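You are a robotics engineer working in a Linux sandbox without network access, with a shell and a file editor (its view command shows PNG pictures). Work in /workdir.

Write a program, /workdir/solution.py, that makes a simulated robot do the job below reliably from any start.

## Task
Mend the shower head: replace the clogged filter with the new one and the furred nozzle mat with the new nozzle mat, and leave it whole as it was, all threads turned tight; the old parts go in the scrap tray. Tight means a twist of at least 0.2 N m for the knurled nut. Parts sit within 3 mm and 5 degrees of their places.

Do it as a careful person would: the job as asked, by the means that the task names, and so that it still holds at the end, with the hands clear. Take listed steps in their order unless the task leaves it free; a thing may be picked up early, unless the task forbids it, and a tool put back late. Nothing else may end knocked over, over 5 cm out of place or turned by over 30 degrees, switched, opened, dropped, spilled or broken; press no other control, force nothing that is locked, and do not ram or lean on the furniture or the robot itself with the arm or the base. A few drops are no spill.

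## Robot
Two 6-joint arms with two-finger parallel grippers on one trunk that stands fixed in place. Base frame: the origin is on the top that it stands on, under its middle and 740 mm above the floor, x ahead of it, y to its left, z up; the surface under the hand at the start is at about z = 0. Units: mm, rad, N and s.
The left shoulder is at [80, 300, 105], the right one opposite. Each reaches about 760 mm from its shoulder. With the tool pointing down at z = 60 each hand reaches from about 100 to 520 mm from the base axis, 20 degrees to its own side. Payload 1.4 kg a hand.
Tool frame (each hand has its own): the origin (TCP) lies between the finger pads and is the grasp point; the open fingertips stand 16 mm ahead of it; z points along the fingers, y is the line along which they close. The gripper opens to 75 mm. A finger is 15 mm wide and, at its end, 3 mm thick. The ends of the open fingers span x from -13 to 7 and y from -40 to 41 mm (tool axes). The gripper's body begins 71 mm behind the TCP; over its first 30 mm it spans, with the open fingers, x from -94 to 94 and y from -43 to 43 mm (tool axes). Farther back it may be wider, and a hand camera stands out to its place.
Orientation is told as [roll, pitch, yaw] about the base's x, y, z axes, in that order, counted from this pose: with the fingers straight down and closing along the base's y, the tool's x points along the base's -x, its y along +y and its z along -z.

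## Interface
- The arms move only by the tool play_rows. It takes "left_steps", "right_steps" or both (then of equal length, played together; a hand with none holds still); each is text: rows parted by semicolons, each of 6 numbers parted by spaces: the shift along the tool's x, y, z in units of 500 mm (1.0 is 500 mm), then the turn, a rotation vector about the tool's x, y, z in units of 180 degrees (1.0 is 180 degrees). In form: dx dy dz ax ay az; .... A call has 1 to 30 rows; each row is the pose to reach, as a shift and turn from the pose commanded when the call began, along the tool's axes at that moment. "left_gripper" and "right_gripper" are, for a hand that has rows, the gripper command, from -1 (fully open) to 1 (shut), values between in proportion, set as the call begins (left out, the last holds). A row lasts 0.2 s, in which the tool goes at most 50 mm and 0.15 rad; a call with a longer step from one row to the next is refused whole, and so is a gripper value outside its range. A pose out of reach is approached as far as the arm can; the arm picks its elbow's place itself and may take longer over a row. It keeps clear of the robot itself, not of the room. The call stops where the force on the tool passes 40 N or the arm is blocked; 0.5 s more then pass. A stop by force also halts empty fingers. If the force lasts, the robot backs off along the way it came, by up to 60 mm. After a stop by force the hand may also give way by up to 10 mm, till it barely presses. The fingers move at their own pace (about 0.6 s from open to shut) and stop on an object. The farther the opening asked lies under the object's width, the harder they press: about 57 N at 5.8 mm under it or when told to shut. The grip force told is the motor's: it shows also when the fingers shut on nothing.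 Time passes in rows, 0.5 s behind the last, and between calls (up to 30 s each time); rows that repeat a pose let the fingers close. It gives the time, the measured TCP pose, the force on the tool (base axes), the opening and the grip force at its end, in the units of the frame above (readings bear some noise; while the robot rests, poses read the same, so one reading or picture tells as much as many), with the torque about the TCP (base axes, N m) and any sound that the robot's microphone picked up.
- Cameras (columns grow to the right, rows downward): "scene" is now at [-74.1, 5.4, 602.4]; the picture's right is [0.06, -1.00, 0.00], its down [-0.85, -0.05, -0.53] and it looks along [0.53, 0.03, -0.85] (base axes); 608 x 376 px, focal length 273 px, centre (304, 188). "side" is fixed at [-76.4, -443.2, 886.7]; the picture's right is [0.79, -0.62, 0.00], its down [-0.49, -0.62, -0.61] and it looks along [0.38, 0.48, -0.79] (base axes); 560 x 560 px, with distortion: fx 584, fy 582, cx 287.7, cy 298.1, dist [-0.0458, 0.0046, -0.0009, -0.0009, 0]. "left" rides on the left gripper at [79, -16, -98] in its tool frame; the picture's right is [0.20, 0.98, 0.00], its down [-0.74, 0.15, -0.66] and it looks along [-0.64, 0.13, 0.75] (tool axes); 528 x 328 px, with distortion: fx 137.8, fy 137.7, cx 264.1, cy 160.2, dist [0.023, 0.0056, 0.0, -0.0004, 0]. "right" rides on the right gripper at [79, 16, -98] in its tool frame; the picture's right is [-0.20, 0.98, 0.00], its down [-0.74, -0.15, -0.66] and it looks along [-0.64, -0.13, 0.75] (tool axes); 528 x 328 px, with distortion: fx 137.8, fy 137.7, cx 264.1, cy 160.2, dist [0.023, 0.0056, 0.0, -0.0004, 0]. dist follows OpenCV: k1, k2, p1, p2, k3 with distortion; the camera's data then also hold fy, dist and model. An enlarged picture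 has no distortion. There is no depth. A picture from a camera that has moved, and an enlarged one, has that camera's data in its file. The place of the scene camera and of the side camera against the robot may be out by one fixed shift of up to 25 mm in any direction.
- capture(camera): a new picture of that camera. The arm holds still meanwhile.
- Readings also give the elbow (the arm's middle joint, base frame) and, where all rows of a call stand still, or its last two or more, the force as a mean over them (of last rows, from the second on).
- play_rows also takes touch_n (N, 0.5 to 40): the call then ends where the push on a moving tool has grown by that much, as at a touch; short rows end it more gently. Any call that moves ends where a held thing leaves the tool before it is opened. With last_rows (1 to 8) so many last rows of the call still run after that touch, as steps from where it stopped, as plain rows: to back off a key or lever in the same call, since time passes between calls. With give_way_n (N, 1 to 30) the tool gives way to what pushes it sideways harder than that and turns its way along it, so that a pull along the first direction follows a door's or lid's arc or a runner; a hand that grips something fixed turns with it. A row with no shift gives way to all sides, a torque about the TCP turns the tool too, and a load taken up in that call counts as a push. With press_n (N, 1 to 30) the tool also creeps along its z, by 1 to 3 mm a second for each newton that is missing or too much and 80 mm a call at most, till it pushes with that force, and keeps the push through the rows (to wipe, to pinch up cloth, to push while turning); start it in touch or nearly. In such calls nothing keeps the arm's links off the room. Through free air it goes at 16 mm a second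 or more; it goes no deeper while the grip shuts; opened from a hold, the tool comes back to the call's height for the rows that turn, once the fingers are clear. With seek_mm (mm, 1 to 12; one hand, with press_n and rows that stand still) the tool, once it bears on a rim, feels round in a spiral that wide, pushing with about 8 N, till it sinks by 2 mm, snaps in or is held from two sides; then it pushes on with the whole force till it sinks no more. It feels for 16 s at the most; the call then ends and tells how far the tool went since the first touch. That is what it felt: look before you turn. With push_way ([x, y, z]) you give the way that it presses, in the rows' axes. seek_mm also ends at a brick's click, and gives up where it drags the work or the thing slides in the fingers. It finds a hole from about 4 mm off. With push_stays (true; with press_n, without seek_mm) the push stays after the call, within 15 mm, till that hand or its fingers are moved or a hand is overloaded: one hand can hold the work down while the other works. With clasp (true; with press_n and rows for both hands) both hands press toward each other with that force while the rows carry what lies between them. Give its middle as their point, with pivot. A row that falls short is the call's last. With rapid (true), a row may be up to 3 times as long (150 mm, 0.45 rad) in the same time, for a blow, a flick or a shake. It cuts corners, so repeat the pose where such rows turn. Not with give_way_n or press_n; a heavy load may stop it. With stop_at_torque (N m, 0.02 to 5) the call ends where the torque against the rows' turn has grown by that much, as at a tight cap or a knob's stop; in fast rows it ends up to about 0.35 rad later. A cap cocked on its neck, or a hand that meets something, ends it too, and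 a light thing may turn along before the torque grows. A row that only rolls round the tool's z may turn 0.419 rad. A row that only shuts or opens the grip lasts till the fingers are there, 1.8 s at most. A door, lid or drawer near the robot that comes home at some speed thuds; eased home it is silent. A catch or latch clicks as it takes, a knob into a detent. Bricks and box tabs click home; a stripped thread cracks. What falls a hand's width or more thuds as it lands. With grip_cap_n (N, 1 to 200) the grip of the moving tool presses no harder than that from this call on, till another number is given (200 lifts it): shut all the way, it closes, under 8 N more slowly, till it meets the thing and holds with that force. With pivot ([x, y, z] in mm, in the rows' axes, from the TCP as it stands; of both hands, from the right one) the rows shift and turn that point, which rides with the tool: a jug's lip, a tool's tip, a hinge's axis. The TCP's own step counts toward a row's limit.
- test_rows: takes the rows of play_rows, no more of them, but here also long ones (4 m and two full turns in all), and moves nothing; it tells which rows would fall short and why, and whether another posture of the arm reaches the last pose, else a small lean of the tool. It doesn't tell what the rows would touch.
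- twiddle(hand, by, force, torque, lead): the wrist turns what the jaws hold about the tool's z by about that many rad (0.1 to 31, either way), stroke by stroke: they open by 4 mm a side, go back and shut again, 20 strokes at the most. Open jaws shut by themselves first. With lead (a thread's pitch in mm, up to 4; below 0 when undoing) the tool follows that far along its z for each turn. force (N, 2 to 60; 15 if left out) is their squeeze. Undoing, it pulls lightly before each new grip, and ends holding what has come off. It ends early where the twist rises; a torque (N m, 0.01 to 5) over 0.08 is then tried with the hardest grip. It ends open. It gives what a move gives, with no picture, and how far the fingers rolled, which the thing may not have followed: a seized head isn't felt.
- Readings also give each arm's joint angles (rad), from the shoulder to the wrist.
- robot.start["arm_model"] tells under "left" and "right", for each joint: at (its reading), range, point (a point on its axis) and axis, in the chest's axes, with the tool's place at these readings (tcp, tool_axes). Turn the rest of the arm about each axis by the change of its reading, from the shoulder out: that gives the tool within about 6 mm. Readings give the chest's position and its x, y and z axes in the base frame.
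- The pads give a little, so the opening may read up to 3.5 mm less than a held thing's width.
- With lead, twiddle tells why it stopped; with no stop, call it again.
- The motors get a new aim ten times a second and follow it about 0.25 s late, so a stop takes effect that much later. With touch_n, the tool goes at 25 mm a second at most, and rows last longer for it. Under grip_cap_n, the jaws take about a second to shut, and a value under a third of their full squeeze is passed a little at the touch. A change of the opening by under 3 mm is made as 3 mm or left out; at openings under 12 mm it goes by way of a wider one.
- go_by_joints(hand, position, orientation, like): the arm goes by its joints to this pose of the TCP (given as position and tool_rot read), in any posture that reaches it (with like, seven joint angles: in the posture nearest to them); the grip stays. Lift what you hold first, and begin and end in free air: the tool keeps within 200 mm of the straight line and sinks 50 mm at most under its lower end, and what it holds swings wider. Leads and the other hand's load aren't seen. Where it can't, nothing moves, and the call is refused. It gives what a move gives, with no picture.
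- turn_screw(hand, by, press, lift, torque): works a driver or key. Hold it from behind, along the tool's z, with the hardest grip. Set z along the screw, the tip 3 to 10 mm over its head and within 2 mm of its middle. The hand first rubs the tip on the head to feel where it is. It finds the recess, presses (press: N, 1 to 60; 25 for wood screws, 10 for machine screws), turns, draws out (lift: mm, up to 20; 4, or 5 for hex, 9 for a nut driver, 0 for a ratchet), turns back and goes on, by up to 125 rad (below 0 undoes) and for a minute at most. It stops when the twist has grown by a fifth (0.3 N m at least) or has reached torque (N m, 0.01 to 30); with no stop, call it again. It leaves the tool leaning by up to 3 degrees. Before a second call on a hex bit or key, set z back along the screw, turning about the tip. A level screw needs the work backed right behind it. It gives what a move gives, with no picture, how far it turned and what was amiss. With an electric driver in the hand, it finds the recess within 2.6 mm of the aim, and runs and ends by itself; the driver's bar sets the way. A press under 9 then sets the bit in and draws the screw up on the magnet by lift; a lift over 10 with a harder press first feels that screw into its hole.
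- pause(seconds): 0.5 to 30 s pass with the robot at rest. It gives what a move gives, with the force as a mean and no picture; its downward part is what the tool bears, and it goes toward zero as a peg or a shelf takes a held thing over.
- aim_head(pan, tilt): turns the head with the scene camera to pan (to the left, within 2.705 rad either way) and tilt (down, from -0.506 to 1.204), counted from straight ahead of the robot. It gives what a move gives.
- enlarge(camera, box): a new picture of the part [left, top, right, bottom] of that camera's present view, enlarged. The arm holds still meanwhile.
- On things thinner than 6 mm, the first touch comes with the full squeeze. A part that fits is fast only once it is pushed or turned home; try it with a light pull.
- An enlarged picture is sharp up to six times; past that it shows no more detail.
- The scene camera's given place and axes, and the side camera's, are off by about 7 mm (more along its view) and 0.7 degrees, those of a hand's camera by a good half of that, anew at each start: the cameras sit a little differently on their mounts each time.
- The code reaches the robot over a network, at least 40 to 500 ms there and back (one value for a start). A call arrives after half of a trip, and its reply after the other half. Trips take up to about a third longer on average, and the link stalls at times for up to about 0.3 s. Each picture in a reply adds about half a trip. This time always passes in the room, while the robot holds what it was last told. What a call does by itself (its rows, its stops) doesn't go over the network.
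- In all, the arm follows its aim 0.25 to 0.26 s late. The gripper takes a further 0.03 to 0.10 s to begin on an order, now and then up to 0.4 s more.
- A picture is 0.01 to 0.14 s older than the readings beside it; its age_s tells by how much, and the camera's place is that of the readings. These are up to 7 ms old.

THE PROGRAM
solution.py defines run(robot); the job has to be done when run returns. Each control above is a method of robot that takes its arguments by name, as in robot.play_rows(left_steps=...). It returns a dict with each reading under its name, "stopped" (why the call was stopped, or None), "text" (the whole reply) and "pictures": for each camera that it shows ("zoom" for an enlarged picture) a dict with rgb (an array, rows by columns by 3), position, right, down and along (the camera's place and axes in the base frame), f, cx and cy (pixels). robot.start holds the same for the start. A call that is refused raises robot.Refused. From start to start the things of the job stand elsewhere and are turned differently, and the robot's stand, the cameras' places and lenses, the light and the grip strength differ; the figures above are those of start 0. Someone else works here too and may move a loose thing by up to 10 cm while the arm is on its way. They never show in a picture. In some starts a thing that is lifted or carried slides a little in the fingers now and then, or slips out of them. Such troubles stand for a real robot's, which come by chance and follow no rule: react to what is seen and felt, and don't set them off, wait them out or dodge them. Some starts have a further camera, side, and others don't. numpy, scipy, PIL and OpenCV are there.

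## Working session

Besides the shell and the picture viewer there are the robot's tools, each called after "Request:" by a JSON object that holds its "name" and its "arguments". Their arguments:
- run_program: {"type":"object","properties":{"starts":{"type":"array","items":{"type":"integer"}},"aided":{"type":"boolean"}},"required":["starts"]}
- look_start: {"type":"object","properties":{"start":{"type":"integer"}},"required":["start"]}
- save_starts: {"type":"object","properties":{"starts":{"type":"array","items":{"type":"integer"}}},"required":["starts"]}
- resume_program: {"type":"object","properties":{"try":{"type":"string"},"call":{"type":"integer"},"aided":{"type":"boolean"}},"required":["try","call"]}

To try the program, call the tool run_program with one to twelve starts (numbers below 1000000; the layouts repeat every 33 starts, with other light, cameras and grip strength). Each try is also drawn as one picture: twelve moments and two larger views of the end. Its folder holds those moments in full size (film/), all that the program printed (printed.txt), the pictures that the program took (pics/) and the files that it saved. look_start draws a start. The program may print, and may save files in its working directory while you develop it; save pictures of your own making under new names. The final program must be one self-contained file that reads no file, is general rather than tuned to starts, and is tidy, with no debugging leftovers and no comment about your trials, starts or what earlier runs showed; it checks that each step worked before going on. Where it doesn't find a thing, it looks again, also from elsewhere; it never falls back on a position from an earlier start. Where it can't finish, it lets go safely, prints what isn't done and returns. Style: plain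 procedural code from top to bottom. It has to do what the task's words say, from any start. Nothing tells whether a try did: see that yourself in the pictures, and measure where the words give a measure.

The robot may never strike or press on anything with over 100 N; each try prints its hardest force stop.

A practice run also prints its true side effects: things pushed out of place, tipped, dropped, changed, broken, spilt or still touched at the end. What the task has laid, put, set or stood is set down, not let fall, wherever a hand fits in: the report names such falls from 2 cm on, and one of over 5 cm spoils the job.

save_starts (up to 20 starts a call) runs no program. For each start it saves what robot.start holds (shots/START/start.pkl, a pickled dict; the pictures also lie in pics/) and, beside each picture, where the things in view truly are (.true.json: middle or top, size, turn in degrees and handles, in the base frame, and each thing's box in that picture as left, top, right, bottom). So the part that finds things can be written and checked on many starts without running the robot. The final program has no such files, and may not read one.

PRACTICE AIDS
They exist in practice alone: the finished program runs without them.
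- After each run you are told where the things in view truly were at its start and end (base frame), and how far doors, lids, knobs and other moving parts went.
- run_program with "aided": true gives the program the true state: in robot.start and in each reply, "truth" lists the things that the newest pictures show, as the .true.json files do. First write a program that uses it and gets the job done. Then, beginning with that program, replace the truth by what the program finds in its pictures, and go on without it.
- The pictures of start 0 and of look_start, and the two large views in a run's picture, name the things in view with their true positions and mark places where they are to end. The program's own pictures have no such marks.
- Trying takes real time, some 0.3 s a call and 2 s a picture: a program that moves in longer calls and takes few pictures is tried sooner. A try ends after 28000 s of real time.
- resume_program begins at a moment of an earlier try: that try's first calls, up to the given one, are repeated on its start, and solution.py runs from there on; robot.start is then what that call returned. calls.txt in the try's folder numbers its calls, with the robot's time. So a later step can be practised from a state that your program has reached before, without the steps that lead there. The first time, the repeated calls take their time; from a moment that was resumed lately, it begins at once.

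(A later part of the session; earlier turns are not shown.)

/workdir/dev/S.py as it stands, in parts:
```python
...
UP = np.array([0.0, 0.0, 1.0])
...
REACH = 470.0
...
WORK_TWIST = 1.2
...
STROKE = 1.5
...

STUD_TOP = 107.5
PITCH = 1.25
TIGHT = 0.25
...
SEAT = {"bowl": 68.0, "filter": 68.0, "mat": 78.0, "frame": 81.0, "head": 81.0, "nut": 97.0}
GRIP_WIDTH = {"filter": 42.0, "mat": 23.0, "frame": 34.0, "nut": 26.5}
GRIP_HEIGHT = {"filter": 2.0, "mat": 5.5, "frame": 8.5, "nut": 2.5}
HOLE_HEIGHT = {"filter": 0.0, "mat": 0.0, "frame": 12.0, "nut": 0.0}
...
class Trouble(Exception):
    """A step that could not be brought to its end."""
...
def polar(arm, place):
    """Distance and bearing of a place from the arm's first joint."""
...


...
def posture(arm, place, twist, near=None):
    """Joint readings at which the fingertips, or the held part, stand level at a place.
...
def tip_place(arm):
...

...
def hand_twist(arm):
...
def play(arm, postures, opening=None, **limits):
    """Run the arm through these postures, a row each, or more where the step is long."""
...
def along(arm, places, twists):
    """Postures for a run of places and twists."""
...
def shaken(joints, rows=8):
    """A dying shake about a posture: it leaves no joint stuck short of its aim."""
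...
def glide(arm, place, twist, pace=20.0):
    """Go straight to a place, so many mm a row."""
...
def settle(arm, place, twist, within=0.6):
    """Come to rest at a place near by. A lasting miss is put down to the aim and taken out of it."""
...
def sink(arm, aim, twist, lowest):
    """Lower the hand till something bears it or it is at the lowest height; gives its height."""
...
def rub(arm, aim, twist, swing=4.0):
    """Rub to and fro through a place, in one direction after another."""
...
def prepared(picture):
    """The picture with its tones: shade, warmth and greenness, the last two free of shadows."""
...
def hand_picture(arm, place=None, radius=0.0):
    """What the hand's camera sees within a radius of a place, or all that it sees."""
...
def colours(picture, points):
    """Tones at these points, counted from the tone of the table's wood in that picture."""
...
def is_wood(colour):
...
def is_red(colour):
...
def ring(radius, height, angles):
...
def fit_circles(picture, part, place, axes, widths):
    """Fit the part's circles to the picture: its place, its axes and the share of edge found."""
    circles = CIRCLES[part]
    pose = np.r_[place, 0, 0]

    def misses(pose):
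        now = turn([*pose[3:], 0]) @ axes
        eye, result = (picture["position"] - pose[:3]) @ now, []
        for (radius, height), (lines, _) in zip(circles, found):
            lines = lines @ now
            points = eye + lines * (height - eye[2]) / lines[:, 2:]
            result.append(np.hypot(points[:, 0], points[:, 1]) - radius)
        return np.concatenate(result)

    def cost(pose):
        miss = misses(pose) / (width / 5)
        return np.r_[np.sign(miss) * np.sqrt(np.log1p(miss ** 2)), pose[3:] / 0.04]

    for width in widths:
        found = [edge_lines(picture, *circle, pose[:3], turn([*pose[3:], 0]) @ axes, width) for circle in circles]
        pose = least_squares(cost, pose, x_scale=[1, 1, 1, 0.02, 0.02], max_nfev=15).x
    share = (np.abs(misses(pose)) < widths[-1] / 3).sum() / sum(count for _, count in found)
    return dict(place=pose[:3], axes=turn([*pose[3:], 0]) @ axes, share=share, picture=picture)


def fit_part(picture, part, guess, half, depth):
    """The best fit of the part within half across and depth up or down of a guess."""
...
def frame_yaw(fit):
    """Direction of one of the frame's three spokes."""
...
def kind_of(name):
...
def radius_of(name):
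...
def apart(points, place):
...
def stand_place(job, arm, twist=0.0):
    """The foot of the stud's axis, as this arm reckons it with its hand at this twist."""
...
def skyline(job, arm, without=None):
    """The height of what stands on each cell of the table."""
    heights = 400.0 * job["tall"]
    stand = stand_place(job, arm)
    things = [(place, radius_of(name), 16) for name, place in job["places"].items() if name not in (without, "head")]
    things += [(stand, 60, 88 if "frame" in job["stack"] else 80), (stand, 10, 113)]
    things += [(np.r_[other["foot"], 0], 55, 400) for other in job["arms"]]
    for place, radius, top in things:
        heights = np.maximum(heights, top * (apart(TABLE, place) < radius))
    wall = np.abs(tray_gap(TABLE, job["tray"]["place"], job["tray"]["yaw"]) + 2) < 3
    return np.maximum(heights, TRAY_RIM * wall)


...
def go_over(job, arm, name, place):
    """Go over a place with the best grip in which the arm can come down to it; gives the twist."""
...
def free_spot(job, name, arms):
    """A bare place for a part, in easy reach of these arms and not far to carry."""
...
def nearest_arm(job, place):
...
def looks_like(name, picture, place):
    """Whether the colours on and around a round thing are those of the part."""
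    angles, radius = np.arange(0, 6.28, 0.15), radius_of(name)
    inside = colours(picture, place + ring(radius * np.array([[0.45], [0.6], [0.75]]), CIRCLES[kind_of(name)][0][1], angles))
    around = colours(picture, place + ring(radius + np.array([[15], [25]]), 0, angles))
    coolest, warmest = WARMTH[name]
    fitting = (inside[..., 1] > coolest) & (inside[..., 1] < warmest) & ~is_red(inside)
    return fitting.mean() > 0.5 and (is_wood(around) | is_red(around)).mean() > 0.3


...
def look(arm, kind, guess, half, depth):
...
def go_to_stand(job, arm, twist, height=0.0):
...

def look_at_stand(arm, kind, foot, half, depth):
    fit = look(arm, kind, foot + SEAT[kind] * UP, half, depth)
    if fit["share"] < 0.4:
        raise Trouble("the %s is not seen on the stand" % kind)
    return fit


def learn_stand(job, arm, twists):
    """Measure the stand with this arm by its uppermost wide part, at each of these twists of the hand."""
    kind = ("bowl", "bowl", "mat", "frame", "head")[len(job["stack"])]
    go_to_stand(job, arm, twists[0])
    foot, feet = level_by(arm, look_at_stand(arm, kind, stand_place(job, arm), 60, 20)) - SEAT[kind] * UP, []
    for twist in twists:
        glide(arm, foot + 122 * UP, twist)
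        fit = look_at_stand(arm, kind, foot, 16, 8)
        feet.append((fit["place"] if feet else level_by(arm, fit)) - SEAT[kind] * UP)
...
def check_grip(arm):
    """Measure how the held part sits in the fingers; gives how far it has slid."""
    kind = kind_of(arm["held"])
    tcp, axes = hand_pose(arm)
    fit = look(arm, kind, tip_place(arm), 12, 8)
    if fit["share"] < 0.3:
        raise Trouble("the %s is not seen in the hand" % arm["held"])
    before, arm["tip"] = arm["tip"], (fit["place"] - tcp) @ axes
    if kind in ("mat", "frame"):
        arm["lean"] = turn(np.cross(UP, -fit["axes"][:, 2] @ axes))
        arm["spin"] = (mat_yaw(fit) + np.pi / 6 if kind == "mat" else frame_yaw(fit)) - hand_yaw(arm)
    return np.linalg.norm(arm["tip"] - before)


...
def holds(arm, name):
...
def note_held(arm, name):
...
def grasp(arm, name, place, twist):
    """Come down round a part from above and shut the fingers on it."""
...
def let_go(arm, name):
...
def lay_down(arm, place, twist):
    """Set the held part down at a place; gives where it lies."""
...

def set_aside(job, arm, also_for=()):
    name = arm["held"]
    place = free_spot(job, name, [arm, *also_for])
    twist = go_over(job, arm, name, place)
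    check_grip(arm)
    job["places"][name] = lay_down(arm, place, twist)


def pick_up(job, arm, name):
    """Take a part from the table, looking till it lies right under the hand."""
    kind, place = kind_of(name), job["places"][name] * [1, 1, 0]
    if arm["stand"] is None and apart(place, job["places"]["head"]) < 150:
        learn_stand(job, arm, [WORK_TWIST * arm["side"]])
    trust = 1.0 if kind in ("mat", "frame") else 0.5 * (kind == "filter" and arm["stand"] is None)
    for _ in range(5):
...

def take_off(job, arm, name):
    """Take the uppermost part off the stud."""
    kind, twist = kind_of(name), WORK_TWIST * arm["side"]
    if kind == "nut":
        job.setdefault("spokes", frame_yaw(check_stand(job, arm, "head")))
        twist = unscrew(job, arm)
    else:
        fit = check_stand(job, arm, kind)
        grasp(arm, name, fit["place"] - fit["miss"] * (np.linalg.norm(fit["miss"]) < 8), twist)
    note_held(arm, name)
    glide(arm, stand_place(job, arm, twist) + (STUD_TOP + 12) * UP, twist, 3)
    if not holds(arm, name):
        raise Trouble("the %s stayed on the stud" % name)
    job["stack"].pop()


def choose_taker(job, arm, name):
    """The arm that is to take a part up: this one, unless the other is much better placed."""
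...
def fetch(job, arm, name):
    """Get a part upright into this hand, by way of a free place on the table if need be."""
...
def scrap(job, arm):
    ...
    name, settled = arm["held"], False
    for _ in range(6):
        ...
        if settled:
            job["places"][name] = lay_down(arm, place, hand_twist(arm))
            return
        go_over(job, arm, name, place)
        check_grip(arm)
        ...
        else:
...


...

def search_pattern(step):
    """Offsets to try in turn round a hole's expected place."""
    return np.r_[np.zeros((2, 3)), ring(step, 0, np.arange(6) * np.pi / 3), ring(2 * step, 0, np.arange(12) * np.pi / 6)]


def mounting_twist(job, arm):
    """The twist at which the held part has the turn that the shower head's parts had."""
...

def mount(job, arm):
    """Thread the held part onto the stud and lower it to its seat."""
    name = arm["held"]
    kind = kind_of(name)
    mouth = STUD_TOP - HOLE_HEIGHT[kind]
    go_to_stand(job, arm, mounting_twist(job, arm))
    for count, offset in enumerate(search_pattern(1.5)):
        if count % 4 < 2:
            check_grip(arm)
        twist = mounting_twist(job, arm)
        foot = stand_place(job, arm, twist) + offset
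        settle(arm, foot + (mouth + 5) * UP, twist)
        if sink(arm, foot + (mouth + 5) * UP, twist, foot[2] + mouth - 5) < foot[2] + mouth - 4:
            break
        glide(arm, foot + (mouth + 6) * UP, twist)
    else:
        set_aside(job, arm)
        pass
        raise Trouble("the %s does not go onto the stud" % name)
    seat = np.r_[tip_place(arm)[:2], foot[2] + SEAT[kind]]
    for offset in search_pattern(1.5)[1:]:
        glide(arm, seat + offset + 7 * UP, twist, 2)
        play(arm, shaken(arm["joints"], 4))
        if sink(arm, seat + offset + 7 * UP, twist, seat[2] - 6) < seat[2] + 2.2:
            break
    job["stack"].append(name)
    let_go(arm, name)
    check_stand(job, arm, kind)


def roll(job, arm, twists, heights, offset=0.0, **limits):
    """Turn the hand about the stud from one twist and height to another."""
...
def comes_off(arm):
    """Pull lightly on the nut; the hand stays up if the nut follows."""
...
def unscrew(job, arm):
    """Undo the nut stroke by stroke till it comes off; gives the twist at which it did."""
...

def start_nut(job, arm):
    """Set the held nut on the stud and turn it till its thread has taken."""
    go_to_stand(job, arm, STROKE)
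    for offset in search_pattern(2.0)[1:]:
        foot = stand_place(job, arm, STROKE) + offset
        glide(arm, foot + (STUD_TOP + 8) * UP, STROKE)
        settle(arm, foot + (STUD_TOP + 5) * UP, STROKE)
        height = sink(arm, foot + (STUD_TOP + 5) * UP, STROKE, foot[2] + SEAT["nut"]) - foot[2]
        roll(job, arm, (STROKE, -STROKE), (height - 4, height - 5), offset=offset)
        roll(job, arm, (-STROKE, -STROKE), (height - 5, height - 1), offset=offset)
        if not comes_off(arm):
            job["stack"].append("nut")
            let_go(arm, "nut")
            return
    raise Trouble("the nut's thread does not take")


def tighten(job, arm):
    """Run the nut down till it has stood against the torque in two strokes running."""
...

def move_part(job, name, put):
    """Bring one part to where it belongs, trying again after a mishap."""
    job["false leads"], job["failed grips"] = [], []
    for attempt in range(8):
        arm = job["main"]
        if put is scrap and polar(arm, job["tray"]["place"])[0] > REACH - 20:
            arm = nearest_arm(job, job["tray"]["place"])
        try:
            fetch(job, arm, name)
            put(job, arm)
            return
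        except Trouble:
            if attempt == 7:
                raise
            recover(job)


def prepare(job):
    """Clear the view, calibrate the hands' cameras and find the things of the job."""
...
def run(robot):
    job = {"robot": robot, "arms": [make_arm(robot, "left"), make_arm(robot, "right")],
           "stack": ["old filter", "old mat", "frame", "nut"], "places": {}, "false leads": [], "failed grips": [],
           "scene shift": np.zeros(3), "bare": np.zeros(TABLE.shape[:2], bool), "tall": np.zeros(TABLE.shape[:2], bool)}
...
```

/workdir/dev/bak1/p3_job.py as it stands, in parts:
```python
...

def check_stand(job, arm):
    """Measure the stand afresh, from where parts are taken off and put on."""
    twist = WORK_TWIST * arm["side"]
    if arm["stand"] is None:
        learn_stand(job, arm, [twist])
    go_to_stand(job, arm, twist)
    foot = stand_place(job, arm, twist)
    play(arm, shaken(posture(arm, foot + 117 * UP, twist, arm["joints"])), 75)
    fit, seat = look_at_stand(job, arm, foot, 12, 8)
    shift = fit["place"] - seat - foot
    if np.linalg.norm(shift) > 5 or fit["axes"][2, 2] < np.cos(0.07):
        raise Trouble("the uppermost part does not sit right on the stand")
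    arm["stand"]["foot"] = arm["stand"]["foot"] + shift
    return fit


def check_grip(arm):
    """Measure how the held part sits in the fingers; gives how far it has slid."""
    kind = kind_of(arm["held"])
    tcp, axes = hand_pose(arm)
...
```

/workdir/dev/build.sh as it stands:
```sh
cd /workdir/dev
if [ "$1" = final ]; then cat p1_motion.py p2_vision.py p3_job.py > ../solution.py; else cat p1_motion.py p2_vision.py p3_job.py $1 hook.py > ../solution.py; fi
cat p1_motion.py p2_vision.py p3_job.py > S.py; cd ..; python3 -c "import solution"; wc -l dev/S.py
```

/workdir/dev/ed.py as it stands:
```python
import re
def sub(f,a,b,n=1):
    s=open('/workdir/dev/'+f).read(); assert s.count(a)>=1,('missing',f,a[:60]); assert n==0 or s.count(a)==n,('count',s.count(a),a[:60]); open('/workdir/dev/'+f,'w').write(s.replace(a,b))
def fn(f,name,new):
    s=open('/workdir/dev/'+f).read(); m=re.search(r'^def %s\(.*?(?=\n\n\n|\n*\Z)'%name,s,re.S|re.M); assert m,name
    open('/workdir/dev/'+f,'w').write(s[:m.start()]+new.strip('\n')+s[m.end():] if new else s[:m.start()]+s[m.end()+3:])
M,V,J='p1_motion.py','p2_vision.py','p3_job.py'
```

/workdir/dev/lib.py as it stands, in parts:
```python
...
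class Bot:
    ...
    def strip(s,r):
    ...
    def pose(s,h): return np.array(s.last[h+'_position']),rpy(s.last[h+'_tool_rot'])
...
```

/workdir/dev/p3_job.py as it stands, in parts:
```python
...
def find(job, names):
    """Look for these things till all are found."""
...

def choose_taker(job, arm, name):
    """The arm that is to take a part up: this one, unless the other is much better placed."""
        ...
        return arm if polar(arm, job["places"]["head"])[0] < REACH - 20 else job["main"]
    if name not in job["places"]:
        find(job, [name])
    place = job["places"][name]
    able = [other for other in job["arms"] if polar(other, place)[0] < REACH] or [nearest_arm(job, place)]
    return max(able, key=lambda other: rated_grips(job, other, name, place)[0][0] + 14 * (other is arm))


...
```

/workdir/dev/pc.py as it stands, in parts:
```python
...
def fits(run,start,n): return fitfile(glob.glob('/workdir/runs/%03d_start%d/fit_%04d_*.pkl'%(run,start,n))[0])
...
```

```bash
cd /workdir/dev; for s in 33 39 44; do echo == $s; grep EXP ../runs/019_start$s/dbg.txt | cut -d' ' -f3- | tr -d "',()" | sed 's/\] \[/|/g; s/[][]//g' | cut -c1-120; done
```

```text
== 33
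frame 3 2 0.4 -0.7|-0.4 -0.3 -14.3
frame 5 2 -0.1 1.0|1.2 0.5 -13.6
frame 3 4 0.1 0.2|-0.5 -0.2 5.0|-0.2 -0.4 4.9|-0.5 -0.4 4.6
frame 5 4 -0.5 1.4|-0.8 0.2 5.1|-0.7 0.4 -13.3
frame 7 4 0.1 0.1|-0.0 0.6 5.1|-0.5 0.5 -13.1
frame 7 2 0.0 -0.2|-1.0 -0.7 4.9|-1.0 0.0 -10.6|0.7 -0.4 -13.9
frame 3 2 0.2 0.3|-0.1 0.4 -14.0
frame 5 2 -0.5 -1.1|-0.5 -1.0 4.7|-0.3 -1.5 -10.8|-0.2 0.2 -14.6
frame 3 4 0.9 1.6|0.7 0.9 -14.7
frame 5 4 -0.0 0.2|0.5 0.6 -14.5
frame 7 4 0.0 -0.3|-0.0 -0.2 -10.7|1.4 0.6 -14.0
frame 7 2 -0.5 1.6|-0.4 1.5 -14.4
frame 3 2 -0.1 0.2|0.5 -0.1 5.0|-0.2 0.9 -13.3
frame 5 2 -0.3 -0.6|-0.2 0.3 -13.9
frame 3 4 -0.0 0.0|-0.0 -1.0 -10.3|0.2 1.2 -13.1
frame 5 4 -0.1 0.1|-0.6 -0.4 -10.5|-0.3 1.3 -14.5
frame 7 4 0.3 -1.0|0.1 -0.4 4.7|0.5 0.3 -14.5
frame 7 2 -0.3 1.5|-0.7 0.9 -10.9|-0.0 1.2 -10.9|-0.2 1.3 -14.3
frame 3 2 0.1 -0.7|-0.8 -0.6 -10.7|-0.7 -0.1 -14.3
frame 5 2 0.6 1.3|-0.4 2.3 -0.9|-0.7 4.2 -0.6|-1.3 3.0 -0.6
frame 3 4 -0.2 0.3|-0.5 1.2 -0.8|0.2 1.2 -10.6|-0.3 1.3 -10.8|-0.1 0.0 -10.7|0.7 0.6 -14.0
frame 5 4 -0.7 0.6|-1.0 0.4 -10.8|-0.0 1.0 -14.0
frame 7 4 -0.5 -0.0|-0.8 0.1 -10.5|-0.5 0.4 -13.8
frame 7 2 -1.1 -0.2|-1.4 0.6 -10.5|-1.0 1.2 -14.3
mat 3 2 -0.3 0.5|-0.8 -0.1 -14.2
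mat 5 2 -0.1 0.1|-1.0 -0.4 -10.4|-1.2 0.1 -15.5
mat 3 4 -0.5 0.4|-1.1 -0.1 -10.7|-1.7 0.2 -10.4|-2.2 0.2 -10.4|-1.6 0.3 -10.7|-1.0 -0.5 -10.9
mat 5 4 -0.3 0.2|-3.2 -1.0 -0.4|-1.3 -0.8 -10.5|-0.7 -0.6 -15.5
mat 7 4 0.1 -0.6|-2.0 -0.5 -10.4|-0.8 -0.3 -15.5
mat 7 2 1.5 0.6|-0.2 0.5 -15.9
mat 3 2 -1.8 0.4|-2.5 -0.6 -0.1|-2.9 0.8 0.0|-2.9 0.7 -0.1
mat 5 2 -0.5 0.1|-1.3 -0.9 -0.1|-1.1 -0.1 -10.0|-0.3 -0.3 -17.6
mat 3 4 -0.9 -1.7|-1.0 -2.2 -0.2|-1.2 -2.1 -0.2|-1.5 -2.3 -0.2
mat 5 4 0.6 -0.1|-0.5 -0.3 -10.1|-0.4 -0.4 -14.1
mat 7 4 1.0 -0.6|-0.3 -1.2 -10.4|-0.3 0.1 -15.9
mat 7 2 -0.4 0.5|-0.7 0.0 -14.3
mat 3 2 1.8 -0.2|0.8 -0.8 -0.3|1.2 -0.5 -0.2|0.9 -0.5 0.2
mat 5 2 0.4 0.1|-1.1 0.4 -10.3|-0.8 -0.0 -13.3
mat 3 4 -0.7 -0.4|-0.9 -0.6 -10.3|-1.2 0.5 -13.8
mat 5 4 1.2 0.6|0.5 -0.7 -14.8
mat 7 4 0.6 0.6|-1.3 -0.4 -10.5|-1.0 0.2 -18.2
mat 7 2 -1.6 -0.8|-2.7 -0.5 -0.7|-1.6 -0.4 -10.2|-1.3 0.4 -15.2
mat 3 2 -1.0 -0.9|0.7 -0.2 -13.4
mat 5 2 1.1 -1.6|0.2 -1.8 -10.2|-0.2 -0.6 -10.2|0.1 0.1 -13.1
mat 3 4 -0.3 1.9|-0.6 0.2 -10.1|-1.0 0.5 -10.4|-1.3 0.8 -10.2|-0.9 0.3 -10.3|-1.6 1.2 -10.4
mat 5 4 -0.9 0.1|-1.1 0.3 -13.4
mat 7 4 -0.2 0.5|-1.5 -0.4 -10.4|-0.7 0.6 -15.9
mat 7 2 -1.8 -0.5|-2.7 -1.2 -0.7|-1.4 0.2 -0.4|-1.9 0.8 -0.4
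== 39
frame 3 2 -0.4 -1.5|-0.6 -1.0 -10.3|-0.3 -1.5 -14.2
frame 5 2 -1.9 -0.7|-2.3 -0.7 -0.5|-1.9 -0.7 -10.3|-1.0 -0.7 -13.3
frame 3 4 0.0 0.4|-0.4 0.6 -10.7|-0.4 0.4 -14.4
frame 5 4 -0.4 -1.4|-1.1 -0.9 4.6|-0.2 -1.0 -14.0
frame 7 4 1.7 -0.1|0.8 0.3 4.6|0.8 0.1 4.6|0.2 -0.5 -14.2
frame 7 2 0.2 -0.0|0.6 -0.2 -14.0
frame 3 2 0.4 0.5|0.3 0.2 -10.5|-0.2 -0.5 -10.6|0.1 0.7 -14.1
frame 5 2 -0.4 0.8|-1.4 1.6 -0.4|-0.1 0.8 -10.5|0.7 0.6 -13.7
frame 3 4 -0.3 -0.4|-1.4 0.1 -0.5|-1.1 0.0 -0.5|-0.1 -0.1 -10.5|0.7 0.9 -10.7|-0.6 -0.0 -10.6
frame 5 4 -0.6 -1.7|-0.3 -1.2 -2.4|-0.4 -0.8 -10.4|0.0 -0.6 -14.3
frame 7 4 -0.5 -0.7|-0.3 -1.0 4.7|-0.3 -0.4 -14.1
frame 7 2 0.1 0.7|-1.2 0.4 4.7|-0.4 -0.1 -14.2
frame 3 2 -0.6 -1.0|-1.3 -0.3 -13.0
frame 5 2 1.4 0.4|0.5 0.2 -2.5|0.7 0.5 -10.6|0.5 0.6 -13.1
frame 3 4 0.7 -0.3|-0.9 0.7 -10.2|0.1 -0.4 -14.2
frame 5 4 0.5 0.1|-0.8 0.6 -2.8|0.0 0.5 -10.5|1.0 1.0 -14.0
frame 7 4 -0.6 -1.7|-0.9 0.1 4.7|-0.8 -0.4 4.5|-0.3 -0.3 4.5
frame 7 2 -0.6 -1.1|-0.3 -0.5 4.8|-0.7 -0.1 4.6|-0.2 0.3 -10.5|-0.7 -0.5 -13.4
frame 3 2 1.3 0.9|-0.2 -0.7 -13.9
frame 5 2 1.3 -1.2|0.8 -0.1 4.5|0.1 -0.6 4.6|0.4 -0.7 4.9
frame 3 4 0.0 -0.0|0.1 -0.6 4.5|0.6 -0.0 4.4|-0.7 -0.9 4.4
frame 5 4 0.5 1.7|0.2 0.2 4.8|0.4 0.3 4.6|0.8 0.4 4.6
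frame 7 4 -0.2 -0.0|0.5 0.7 4.6|0.1 -0.6 4.3|-0.6 -0.9 4.6
frame 7 2 -0.3 -0.4|-0.5 -0.3 4.4|0.0 -0.8 -13.9
== 44
frame 3 2 -1.2 -0.3|-1.1 0.4 -14.9
frame 5 2 -0.4 -0.7|-0.8 -0.3 4.3|-1.1 1.3 -13.9
frame 3 4 0.6 0.6|-0.4 1.1 4.4|-0.7 1.0 4.2|-0.3 0.8 4.3
frame 5 4 -0.3 -0.1|-1.2 1.1 4.4|-0.1 0.3 4.1|-0.3 0.2 4.1
frame 7 4 1.3 1.3|0.1 0.3 4.2|-0.5 2.1 4.1|0.1 1.6 4.2
frame 7 2 -1.7 0.8|-0.1 1.3 4.2|-0.6 1.6 -15.3
frame 3 2 -1.2 0.2|-0.9 -0.5 4.5|-0.5 1.1 -15.0
frame 5 2 -0.5 1.3|-0.4 0.6 -14.3
frame 3 4 -0.9 0.3|-0.9 0.5 4.3|-0.9 0.6 4.3|-0.8 1.3 -11.6|-0.6 0.6 -14.4
frame 5 4 0.7 -1.6|-0.9 0.1 4.2|-0.0 0.0 4.3|-0.1 0.3 4.1
frame 7 4 -0.6 -0.1|0.2 0.3 4.3|-0.7 0.2 4.3|-0.4 0.7 4.2
frame 7 2 -1.0 -1.0|-0.8 -0.5 4.1|-0.9 -0.7 4.2|-0.6 0.2 -14.9
frame 3 2 0.6 1.8|-0.5 1.6 -10.6|-0.4 1.4 -13.9
frame 5 2 -1.0 -0.8|-0.3 -0.1 4.6|-0.4 0.3 -14.2
frame 3 4 1.1 -1.5|-0.2 -0.9 4.5|-0.3 -0.9 4.2|-0.2 -0.7 4.3
frame 5 4 1.0 -1.6|0.3 -0.9 4.4|0.3 -0.5 4.0|0.2 -0.6 -15.0
frame 7 4 0.5 -1.8|0.0 -0.2 4.2|0.3 -0.6 4.1|0.5 -0.8 4.0
frame 7 2 -1.5 -0.2|-0.4 -0.7 4.1|-1.1 -0.2 -11.1|-0.9 -0.1 -15.1
frame 3 2 -0.1 -1.4|-0.4 -1.0 4.4|-0.7 -1.0 4.4|-0.8 -1.1 4.3
frame 5 2 -0.0 -0.2|-0.2 -0.9 4.3|-0.3 -0.1 4.1|-0.4 0.0 -13.4
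frame 3 4 -1.6 1.2|-0.6 0.8 -13.1
frame 5 4 1.3 -1.0|0.4 -1.1 4.4|0.0 -0.6 4.2|-0.0 0.0 4.2
frame 7 4 -1.1 -0.1|0.0 -0.9 4.3|-0.3 -0.5 -13.4
frame 7 2 0.5 1.3|-0.0 0.2 4.5|-0.9 2.0 -10.9|-0.4 1.2 -13.1
```

```bash
cd /workdir/dev
cat > t21.py <<'E'
import re,glob,sys,numpy as np,collections
from pc import *
import S
np.set_printoptions(precision=2,suppress=True,linewidth=200)
R=collections.defaultdict(list)
for d in sorted(glob.glob('/workdir/runs/017_*'))[:8]:
    s=int(d.split('start')[-1]); step=None; ins=False; seen=set()
    for l in open(d+'/dbg.txt'):
        m=re.search(r'move_part +(.*?) *$',l)
        if m: step=m[1]; k=0
        if 'check_stand' in l: ins=True
        m=re.search(r'^(\d+) .*fit_part pic (head|frame|mat|bowl) .* 12 8 ->',l)
        if m and ins:
            ins=False; k+=1; key=(step,k)
            if k>2: continue
            p,a,r=fits(17,s,int(m[1])); p=S.prepared(p); foot=a[1]-S.SEAT[a[0]]*S.UP; o=[]
            for kind in('bowl','filter','mat','frame','nut'):
                f=S.fit_part(p,kind,foot+(S.SEAT[kind]+12)*S.UP,14,20); o.append([f['share'],(f['place']-foot)[2]-S.SEAT[kind]])
            R[key].append(o)
for k,v in R.items():
    v=np.array(v); print('%-22s'%(k[0]+str(k[1])),len(v),' | '.join('%.2f-%.2f z%.1f,%.1f'%(v[:,i,0].min(),v[:,i,0].max(),v[:,i,1].min(),v[:,i,1].max()) for i in range(5)))
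E
time python3 t21.py; grep -A12 "take_off . frame" ../runs/017_*/dbg.txt | grep -c furred
```

```text
nut set_aside1         8 0.43-0.71 z-11.5,24.4 | 0.42-0.55 z-14.2,2.0 | 0.61-0.67 z13.0,14.1 | 0.67-0.80 z-0.2,0.3 | 0.72-0.82 z0.6,15.7
frame set_aside1       8 0.42-0.58 z-11.7,24.1 | 0.48-0.62 z-12.1,9.6 | 0.55-0.69 z12.3,14.3 | 0.73-0.84 z-0.5,0.6 | 0.83-0.99 z13.7,19.5
old mat scrap1         8 0.47-0.52 z-0.1,11.2 | 0.31-0.41 z-6.8,8.6 | 0.78-0.90 z-0.4,0.2 | 0.38-0.43 z10.6,12.7 | 0.44-0.56 z-8.3,19.5
old filter scrap1      8 0.77-0.90 z-0.2,0.7 | 0.49-0.66 z1.3,11.9 | 0.56-0.68 z-9.2,-0.7 | 0.38-0.43 z-10.7,-1.4 | 0.57-0.69 z-16.7,18.2
old filter scrap2      8 0.78-0.89 z-0.3,0.3 | 0.15-0.33 z28.4,47.3 | 0.45-0.65 z-2.0,-0.7 | 0.27-0.41 z-8.4,1.9 | 0.28-0.44 z20.6,38.6
new filter mount1      4 0.83-0.87 z-0.3,0.4 | 0.84-0.89 z1.3,2.0 | 0.64-0.75 z-10.2,-1.0 | 0.41-0.45 z-8.0,-5.7 | 0.92-0.97 z10.7,16.9
new mat mount1         4 0.46-0.51 z0.5,11.2 | 0.25-0.29 z-31.4,5.1 | 0.64-0.74 z0.1,1.3 | 0.35-0.37 z3.0,13.0 | 0.36-0.49 z-23.8,-18.5
frame mount1           4 0.45-0.56 z10.6,22.4 | 0.26-0.62 z-6.1,8.2 | 0.62-0.67 z-12.7,12.5 | 0.35-0.83 z-1.2,12.0 | 0.38-0.93 z-19.5,19.2
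frame mount2           1 0.42-0.42 z12.8,12.8 | 0.49-0.49 z-11.4,-11.4 | 0.59-0.59 z12.3,12.3 | 0.77-0.77 z-1.6,-1.6 | 0.92-0.92 z19.3,19.3
0
real	1m34.263s
user	1m29.412s
sys	0m0.426s
```

```bash
cd /workdir/dev; cat > e2.py <<'E'
from ed import *
sub(M,'''STUD_TOP = 107.5
''','''STUD_TOP, STUD_SHOULDER = 107.5, 97.0
''')
sub(M,'''GRIP_WIDTH =''','''SEAT_PLAY = {"filter": 5.0, "mat": 4.0, "frame": 2.2}
GRIP_WIDTH =''')
fn(M,'rub','''
def rub(arm, aim, twist):
    """Rub to and fro through a place, in one direction after another."""
    rows = np.arange(25)
    play(arm, along(arm, aim + ring(6 * np.sin(rows * np.pi / 2), 0, rows // 4 * 2.0), twist))


def work_down(arm, aim, twist, lowest):
    """Lower the held part to below a height, rubbing it past each edge that it catches on; gives its height."""
    heights = [np.inf, np.inf]
    while True:
        heights.append(sink(arm, aim, twist, lowest - 7))
        if heights[-1] < lowest or heights[-3] - heights[-1] < 1.2:
            return heights[-1]
        rub(arm, np.r_[aim[:2], heights[-1] - 3], twist)
        aim = np.r_[aim[:2], tip_place(arm)[2] - 1]
''')
sub(V,'return dict(place=pose[:3],','return dict(kind=part, place=pose[:3],')
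fn(J,'look_at_stand','''
def look_at_stand(arm, kind, foot, half, depth):
    fit = look(arm, kind, foot + SEAT[kind] * UP, half, depth)
    if fit["share"] < 0.45:
        raise Trouble("the %s is not seen on the stand" % kind)
    return fit


def fit_on_stud(picture, foot, kinds):
    """The best fit of one of these parts, on its seat or caught on the stud's shoulder."""
    levels = [(kind, SEAT[kind]) for kind in kinds]
    levels += [(kind, STUD_SHOULDER - HOLE_HEIGHT[kind]) for kind in kinds if kind in HOLE_HEIGHT]
    fit = max((fit_part(picture, kind, foot + level * UP, 4, 0) for kind, level in levels), key=lambda fit: fit["share"])
    return {**fit, "miss": fit["place"] - foot - SEAT[fit["kind"]] * UP}
''')
fn(J,'check_stand','''
def check_stand(job, arm):
    """Fit the uppermost part under the nut; the rigid parts also refine the stand's place."""
    twist = WORK_TWIST * arm["side"]
    if arm["stand"] is None:
        learn_stand(job, arm, [twist])
    go_to_stand(job, arm, twist)
    stand, foot = arm["stand"], stand_place(job, arm, twist)
    play(arm, shaken(posture(arm, foot + 119 * UP, twist, arm["joints"])), 75)
    picture = hand_picture(arm, foot + SEAT["frame"] * UP, 82)
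    fit = fit_on_stud(picture, foot, ["head"] if "nut" in job["stack"] else ["bowl", "mat", "frame"])
    if fit["kind"] != "mat" and fit["share"] > 0.55 and np.linalg.norm(fit["miss"] * [1, 1, 2]) < 4:
        stand["looks"] += 1
        stand["foot"] = stand["foot"] + fit["miss"] / min(stand["looks"], 3)
    if fit["kind"] == "bowl":
        inside = fit_on_stud(picture, foot, ["filter"])
        return inside if inside["share"] > 0.4 else fit
    return fit
''')
fn(J,'take_off','''
def take_off(job, arm, name):
    """Take the uppermost part off the stud."""
    kind, twist = kind_of(name), WORK_TWIST * arm["side"]
    fit = check_stand(job, arm)
    if kind == "nut":
        job.setdefault("spokes", frame_yaw(fit))
        twist = unscrew(job, arm)
    else:
        raised = fit["miss"][2] * (fit["kind"] == kind and fit["miss"][2] > 10)
        grasp(arm, name, stand_place(job, arm, twist) + (SEAT[kind] + raised) * UP, twist)
    note_held(arm, name)
    glide(arm, stand_place(job, arm, twist) + (STUD_TOP + 12) * UP, twist, 3)
    if not holds(arm, name):
        raise Trouble("the %s stayed on the stud" % name)
    job["stack"].pop()
''')
fn(J,'mount','''
def mount(job, arm):
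    """Thread the held part onto the stud and lower it to its seat."""
    name = arm["held"]
    kind = kind_of(name)
    height = mouth = STUD_TOP - HOLE_HEIGHT[kind]
    go_to_stand(job, arm, mounting_twist(job, arm))
    for offset in search_pattern(1.5):
        off_stud = height > mouth - 4
        if off_stud:
            check_grip(arm)
        twist = mounting_twist(job, arm)
        foot = stand_place(job, arm, twist) + offset
        start = foot + (mouth + 5 if off_stud else height + 3) * UP
        glide(arm, start, twist, 4)
        if off_stud:
            settle(arm, start, twist)
        height = work_down(arm, start, twist, foot[2] + SEAT[kind] + SEAT_PLAY[kind]) - foot[2]
        if height < SEAT[kind] + SEAT_PLAY[kind]:
            break
    else:
        set_aside(job, arm)
        raise Trouble("the %s does not go onto the stud" % name)
    job["stack"].append(name)
    let_go(arm, name)
    fit = check_stand(job, arm)
    if fit["kind"] != kind or fit["miss"][2] > SEAT_PLAY[kind]:
        raise Trouble("the %s does not sit on its seat" % name)
''')
fn(J,'search_pattern','''
def search_pattern(step):
    """Offsets to try in turn round a hole's expected place."""
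    return ring(step * np.sqrt(np.arange(10) / 2), 0, np.arange(10) * 2.4)
''')
fn(J,'start_nut','''
def start_nut(job, arm):
    """Set the held nut on the stud and turn it till its thread has taken."""
    for offset in search_pattern(2.0):
        go_to_stand(job, arm, STROKE)
        check_grip(arm)
        foot = stand_place(job, arm, STROKE) + offset
        glide(arm, foot + (STUD_TOP + 8) * UP, STROKE)
        settle(arm, foot + (STUD_TOP + 5) * UP, STROKE)
        height = sink(arm, foot + (STUD_TOP + 5) * UP, STROKE, foot[2] + SEAT["nut"]) - foot[2]
        roll(job, arm, (STROKE, -STROKE), (height - 4, height - 5), offset)
        roll(job, arm, (-STROKE, -STROKE), (height - 5, height - 1), offset)
        if not comes_off(arm):
            job["stack"].append("nut")
            let_go(arm, "nut")
            return
    raise Trouble("the nut's thread does not take")
''')
sub(J,'''    return np.linalg.norm(arm["tip"] - before)''','''    return fit''')
sub(J,'''before, arm["tip"] = arm["tip"], (fit["place"] - tcp) @ axes''','''arm["tip"] = (fit["place"] - tcp) @ axes''')
sub(J,'''sits in the fingers; gives how far it has slid."""''','''sits in the fingers."""''')
fn(J,'set_aside','''
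def set_aside(job, arm, also_for=()):
    """Lay the held part on a free place. A mat that clings to the frame is noted as lying there too."""
    name = arm["held"]
    place = free_spot(job, name, [arm, *also_for])
    twist = go_over(job, arm, name, place)
    fit = check_grip(arm)
    job["places"][name] = lay_down(arm, place, twist)
    openings = colours(fit["picture"], fit["place"] + ring(np.array([[30], [40]]), 0, np.arange(0, 6.28, 0.1)))
    if name == "frame" and (is_wood(openings) | is_red(openings)).mean() < 0.3:
        mat = "new mat" if "old mat" in job["scrapped"] else "old mat"
        job["stack"], job["places"][mat] = job["stack"][:1], job["places"][name]
        raise Trouble("the mat clings to the frame")
''')
fn(J,'recover','''
def recover(job, name):
    """Take stock after a mishap: is the part in a hand, on the stud or on the table?"""
    for arm in job["arms"]:
        if arm["held"] and not holds(arm, name):
            job["places"][name] = tip_place(arm) * [1, 1, 0]
            note_held(arm, None)
        if not arm["held"] and name != "nut" and apart(tip_place(arm), stand_place(job, arm)) < 60:
            job["stack"] = [other for other in job["stack"] if other != name]
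            if check_stand(job, arm)["kind"] == kind_of(name):
                job["stack"].append(name)
                job["places"].pop(name, None)
''')
fn(J,'move_part','''
def move_part(job, name, put):
    """Bring one part to where it belongs, trying again after a mishap."""
    job["false leads"], job["failed grips"] = [], []
    for attempt in range(10):
        arm = job["main"]
        if put is scrap and polar(arm, job["tray"]["place"])[0] > REACH - 20:
            arm = nearest_arm(job, job["tray"]["place"])
        try:
            if attempt:
                recover(job, name)
            fetch(job, arm, name)
            put(job, arm)
            return
        except Trouble:
            if attempt == 9:
                raise
''')
sub(J,'''            job["places"][name] = lay_down(arm, place, hand_twist(arm))
''','''            job["places"][name] = lay_down(arm, place, hand_twist(arm))
            job["scrapped"].append(name)
''')
sub(J,'''"places": {}, "false leads": [], "failed grips": [],''','''"places": {}, "scrapped": [], "false leads": [], "failed grips": [],''')
sub(J,'''    things = [(place, radius_of(name), 16) for name, place in job["places"].items() if name not in (without, "head")]
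''','''    things = [(place, radius_of(name), 16) for name, place in job["places"].items()
              if name != "head" and apart(place, job["places"].get(without, stand)) > 20]
''')
E
python3 e2.py; cat > t22.py <<'E'
import re,glob,sys,numpy as np
from pc import *
from S import *
for run,s in [(19,33),(19,39),(19,44),(17,35),(17,37),(17,38),(17,47),(17,53),(17,59),(17,62)]:
    L=open('/workdir/runs/%03d_start%d/dbg.txt'%(run,s)).read(); m=re.search(r'free_spot +frame.*?\n(\d+) +fit_part pic frame',L,re.S)
    p,a,r=fits(run,s,int(m[1])); p=prepared(p)
    c=colours(p,r['place']+ring(np.array([[30],[40]]),0,np.arange(0,6.28,.1)))
    print(run,s,(is_wood(c)|is_red(c)).mean().round(2),np.nanpercentile(c[...,1],[25,50,75]).round(2),np.nanpercentile(c[...,0],[25,50,75]).round(2))
E
sh build.sh; python3 t22.py
```

```text
1251 dev/S.py
19 33 0.71 [-0.38  0.    0.02] [-0.27 -0.07 -0.02]
19 39 0.18 [-0.43 -0.33 -0.28] [-0.2   0.08  0.18]
19 44 0.4 [-0.39 -0.27 -0.22] [-0.23  0.01  0.09]
17 35 0.75 [-0.21 -0.06  0.02] [-0.26 -0.13 -0.03]
17 37 0.79 [-0.15  0.    0.02] [-0.15 -0.08 -0.03]
17 38 0.73 [-0.3  -0.11 -0.04] [-0.14 -0.07  0.01]
17 47 0.75 [-0.25 -0.07  0.  ] [-0.15 -0.08  0.03]
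17 53 0.72 [-0.27 -0.11 -0.05] [-0.14 -0.05  0.07]
17 59 0.75 [-0.25 -0.05  0.02] [-0.17 -0.09  0.02]
17 62 0.74 [-0.28 -0.1  -0.  ] [-0.17 -0.07  0.06]
```

```bash
cd /workdir/dev; cat > e3.py <<'E'
from ed import *
fn(J,'set_aside','''
def set_aside(job, arm, also_for=()):
    name = arm["held"]
    place = free_spot(job, name, [arm, *also_for])
    twist = go_over(job, arm, name, place)
    check_grip(arm)
    job["places"][name] = lay_down(arm, place, twist)
''')
sub(J,'''            job["scrapped"].append(name)
''','')
sub(J,'"scrapped": [], ','')
sub(J,'''    if name not in job["places"]:
        find(job, [name])
    place = job["places"][name]
    able''','''    if name not in job["places"]:
        find_again(job, name)
    place = job["places"][name]
    able''')
sub(J,'''def choose_taker(''','''def find_again(job, name):
    """Look for a lost part all over the table, and then under the frame, to which a mat can cling."""
    try:
        find(job, [name])
    except Trouble:
        if "frame" not in job["places"]:
            raise
        job["places"][name] = job["places"]["frame"]
        move_part(job, "frame", set_aside)


def choose_taker(''')
E
python3 e3.py; sh build.sh; cat > sm.py <<'E'
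import sys,re,glob
# sm.py RUN : troubles and call counts per step
for d in sorted(glob.glob('/workdir/runs/%03d_start*'%int(sys.argv[1])),key=lambda d:int(d.split('start')[-1])):
    L=[l for l in open(d+'/dbg.txt') if l[0].isdigit()]; s=int(d.split('start')[-1])
    st=[int(l.split()[0]) for l in L if re.match(r'\d+ (move_part| *tighten)',l)]+[int(L[-1].split()[0])]
    print(s,'L%d'%(s%33),[b-a for a,b in zip([0]+st,st)],'rubs',sum(' rub ' in l for l in L))
    T=[l for l in L if 'TROUBLE' in l and not ('roll' in l and 'torque' in l) or 'TEXT' in l]
    for l in T[:int(sys.argv[2]) if len(sys.argv)>2 else 5]:
        w=l.split(); print('    ',w[0],w[1],(l.split('TROUBLE')[-1] if 'TROUBLE' in l else l.split('TEXT')[-1]).strip().replace('arm came to a halt: stopped in','').replace('; the commanded pose is now the measured one','')[:120])
E
```

```text
1255 dev/S.py
```

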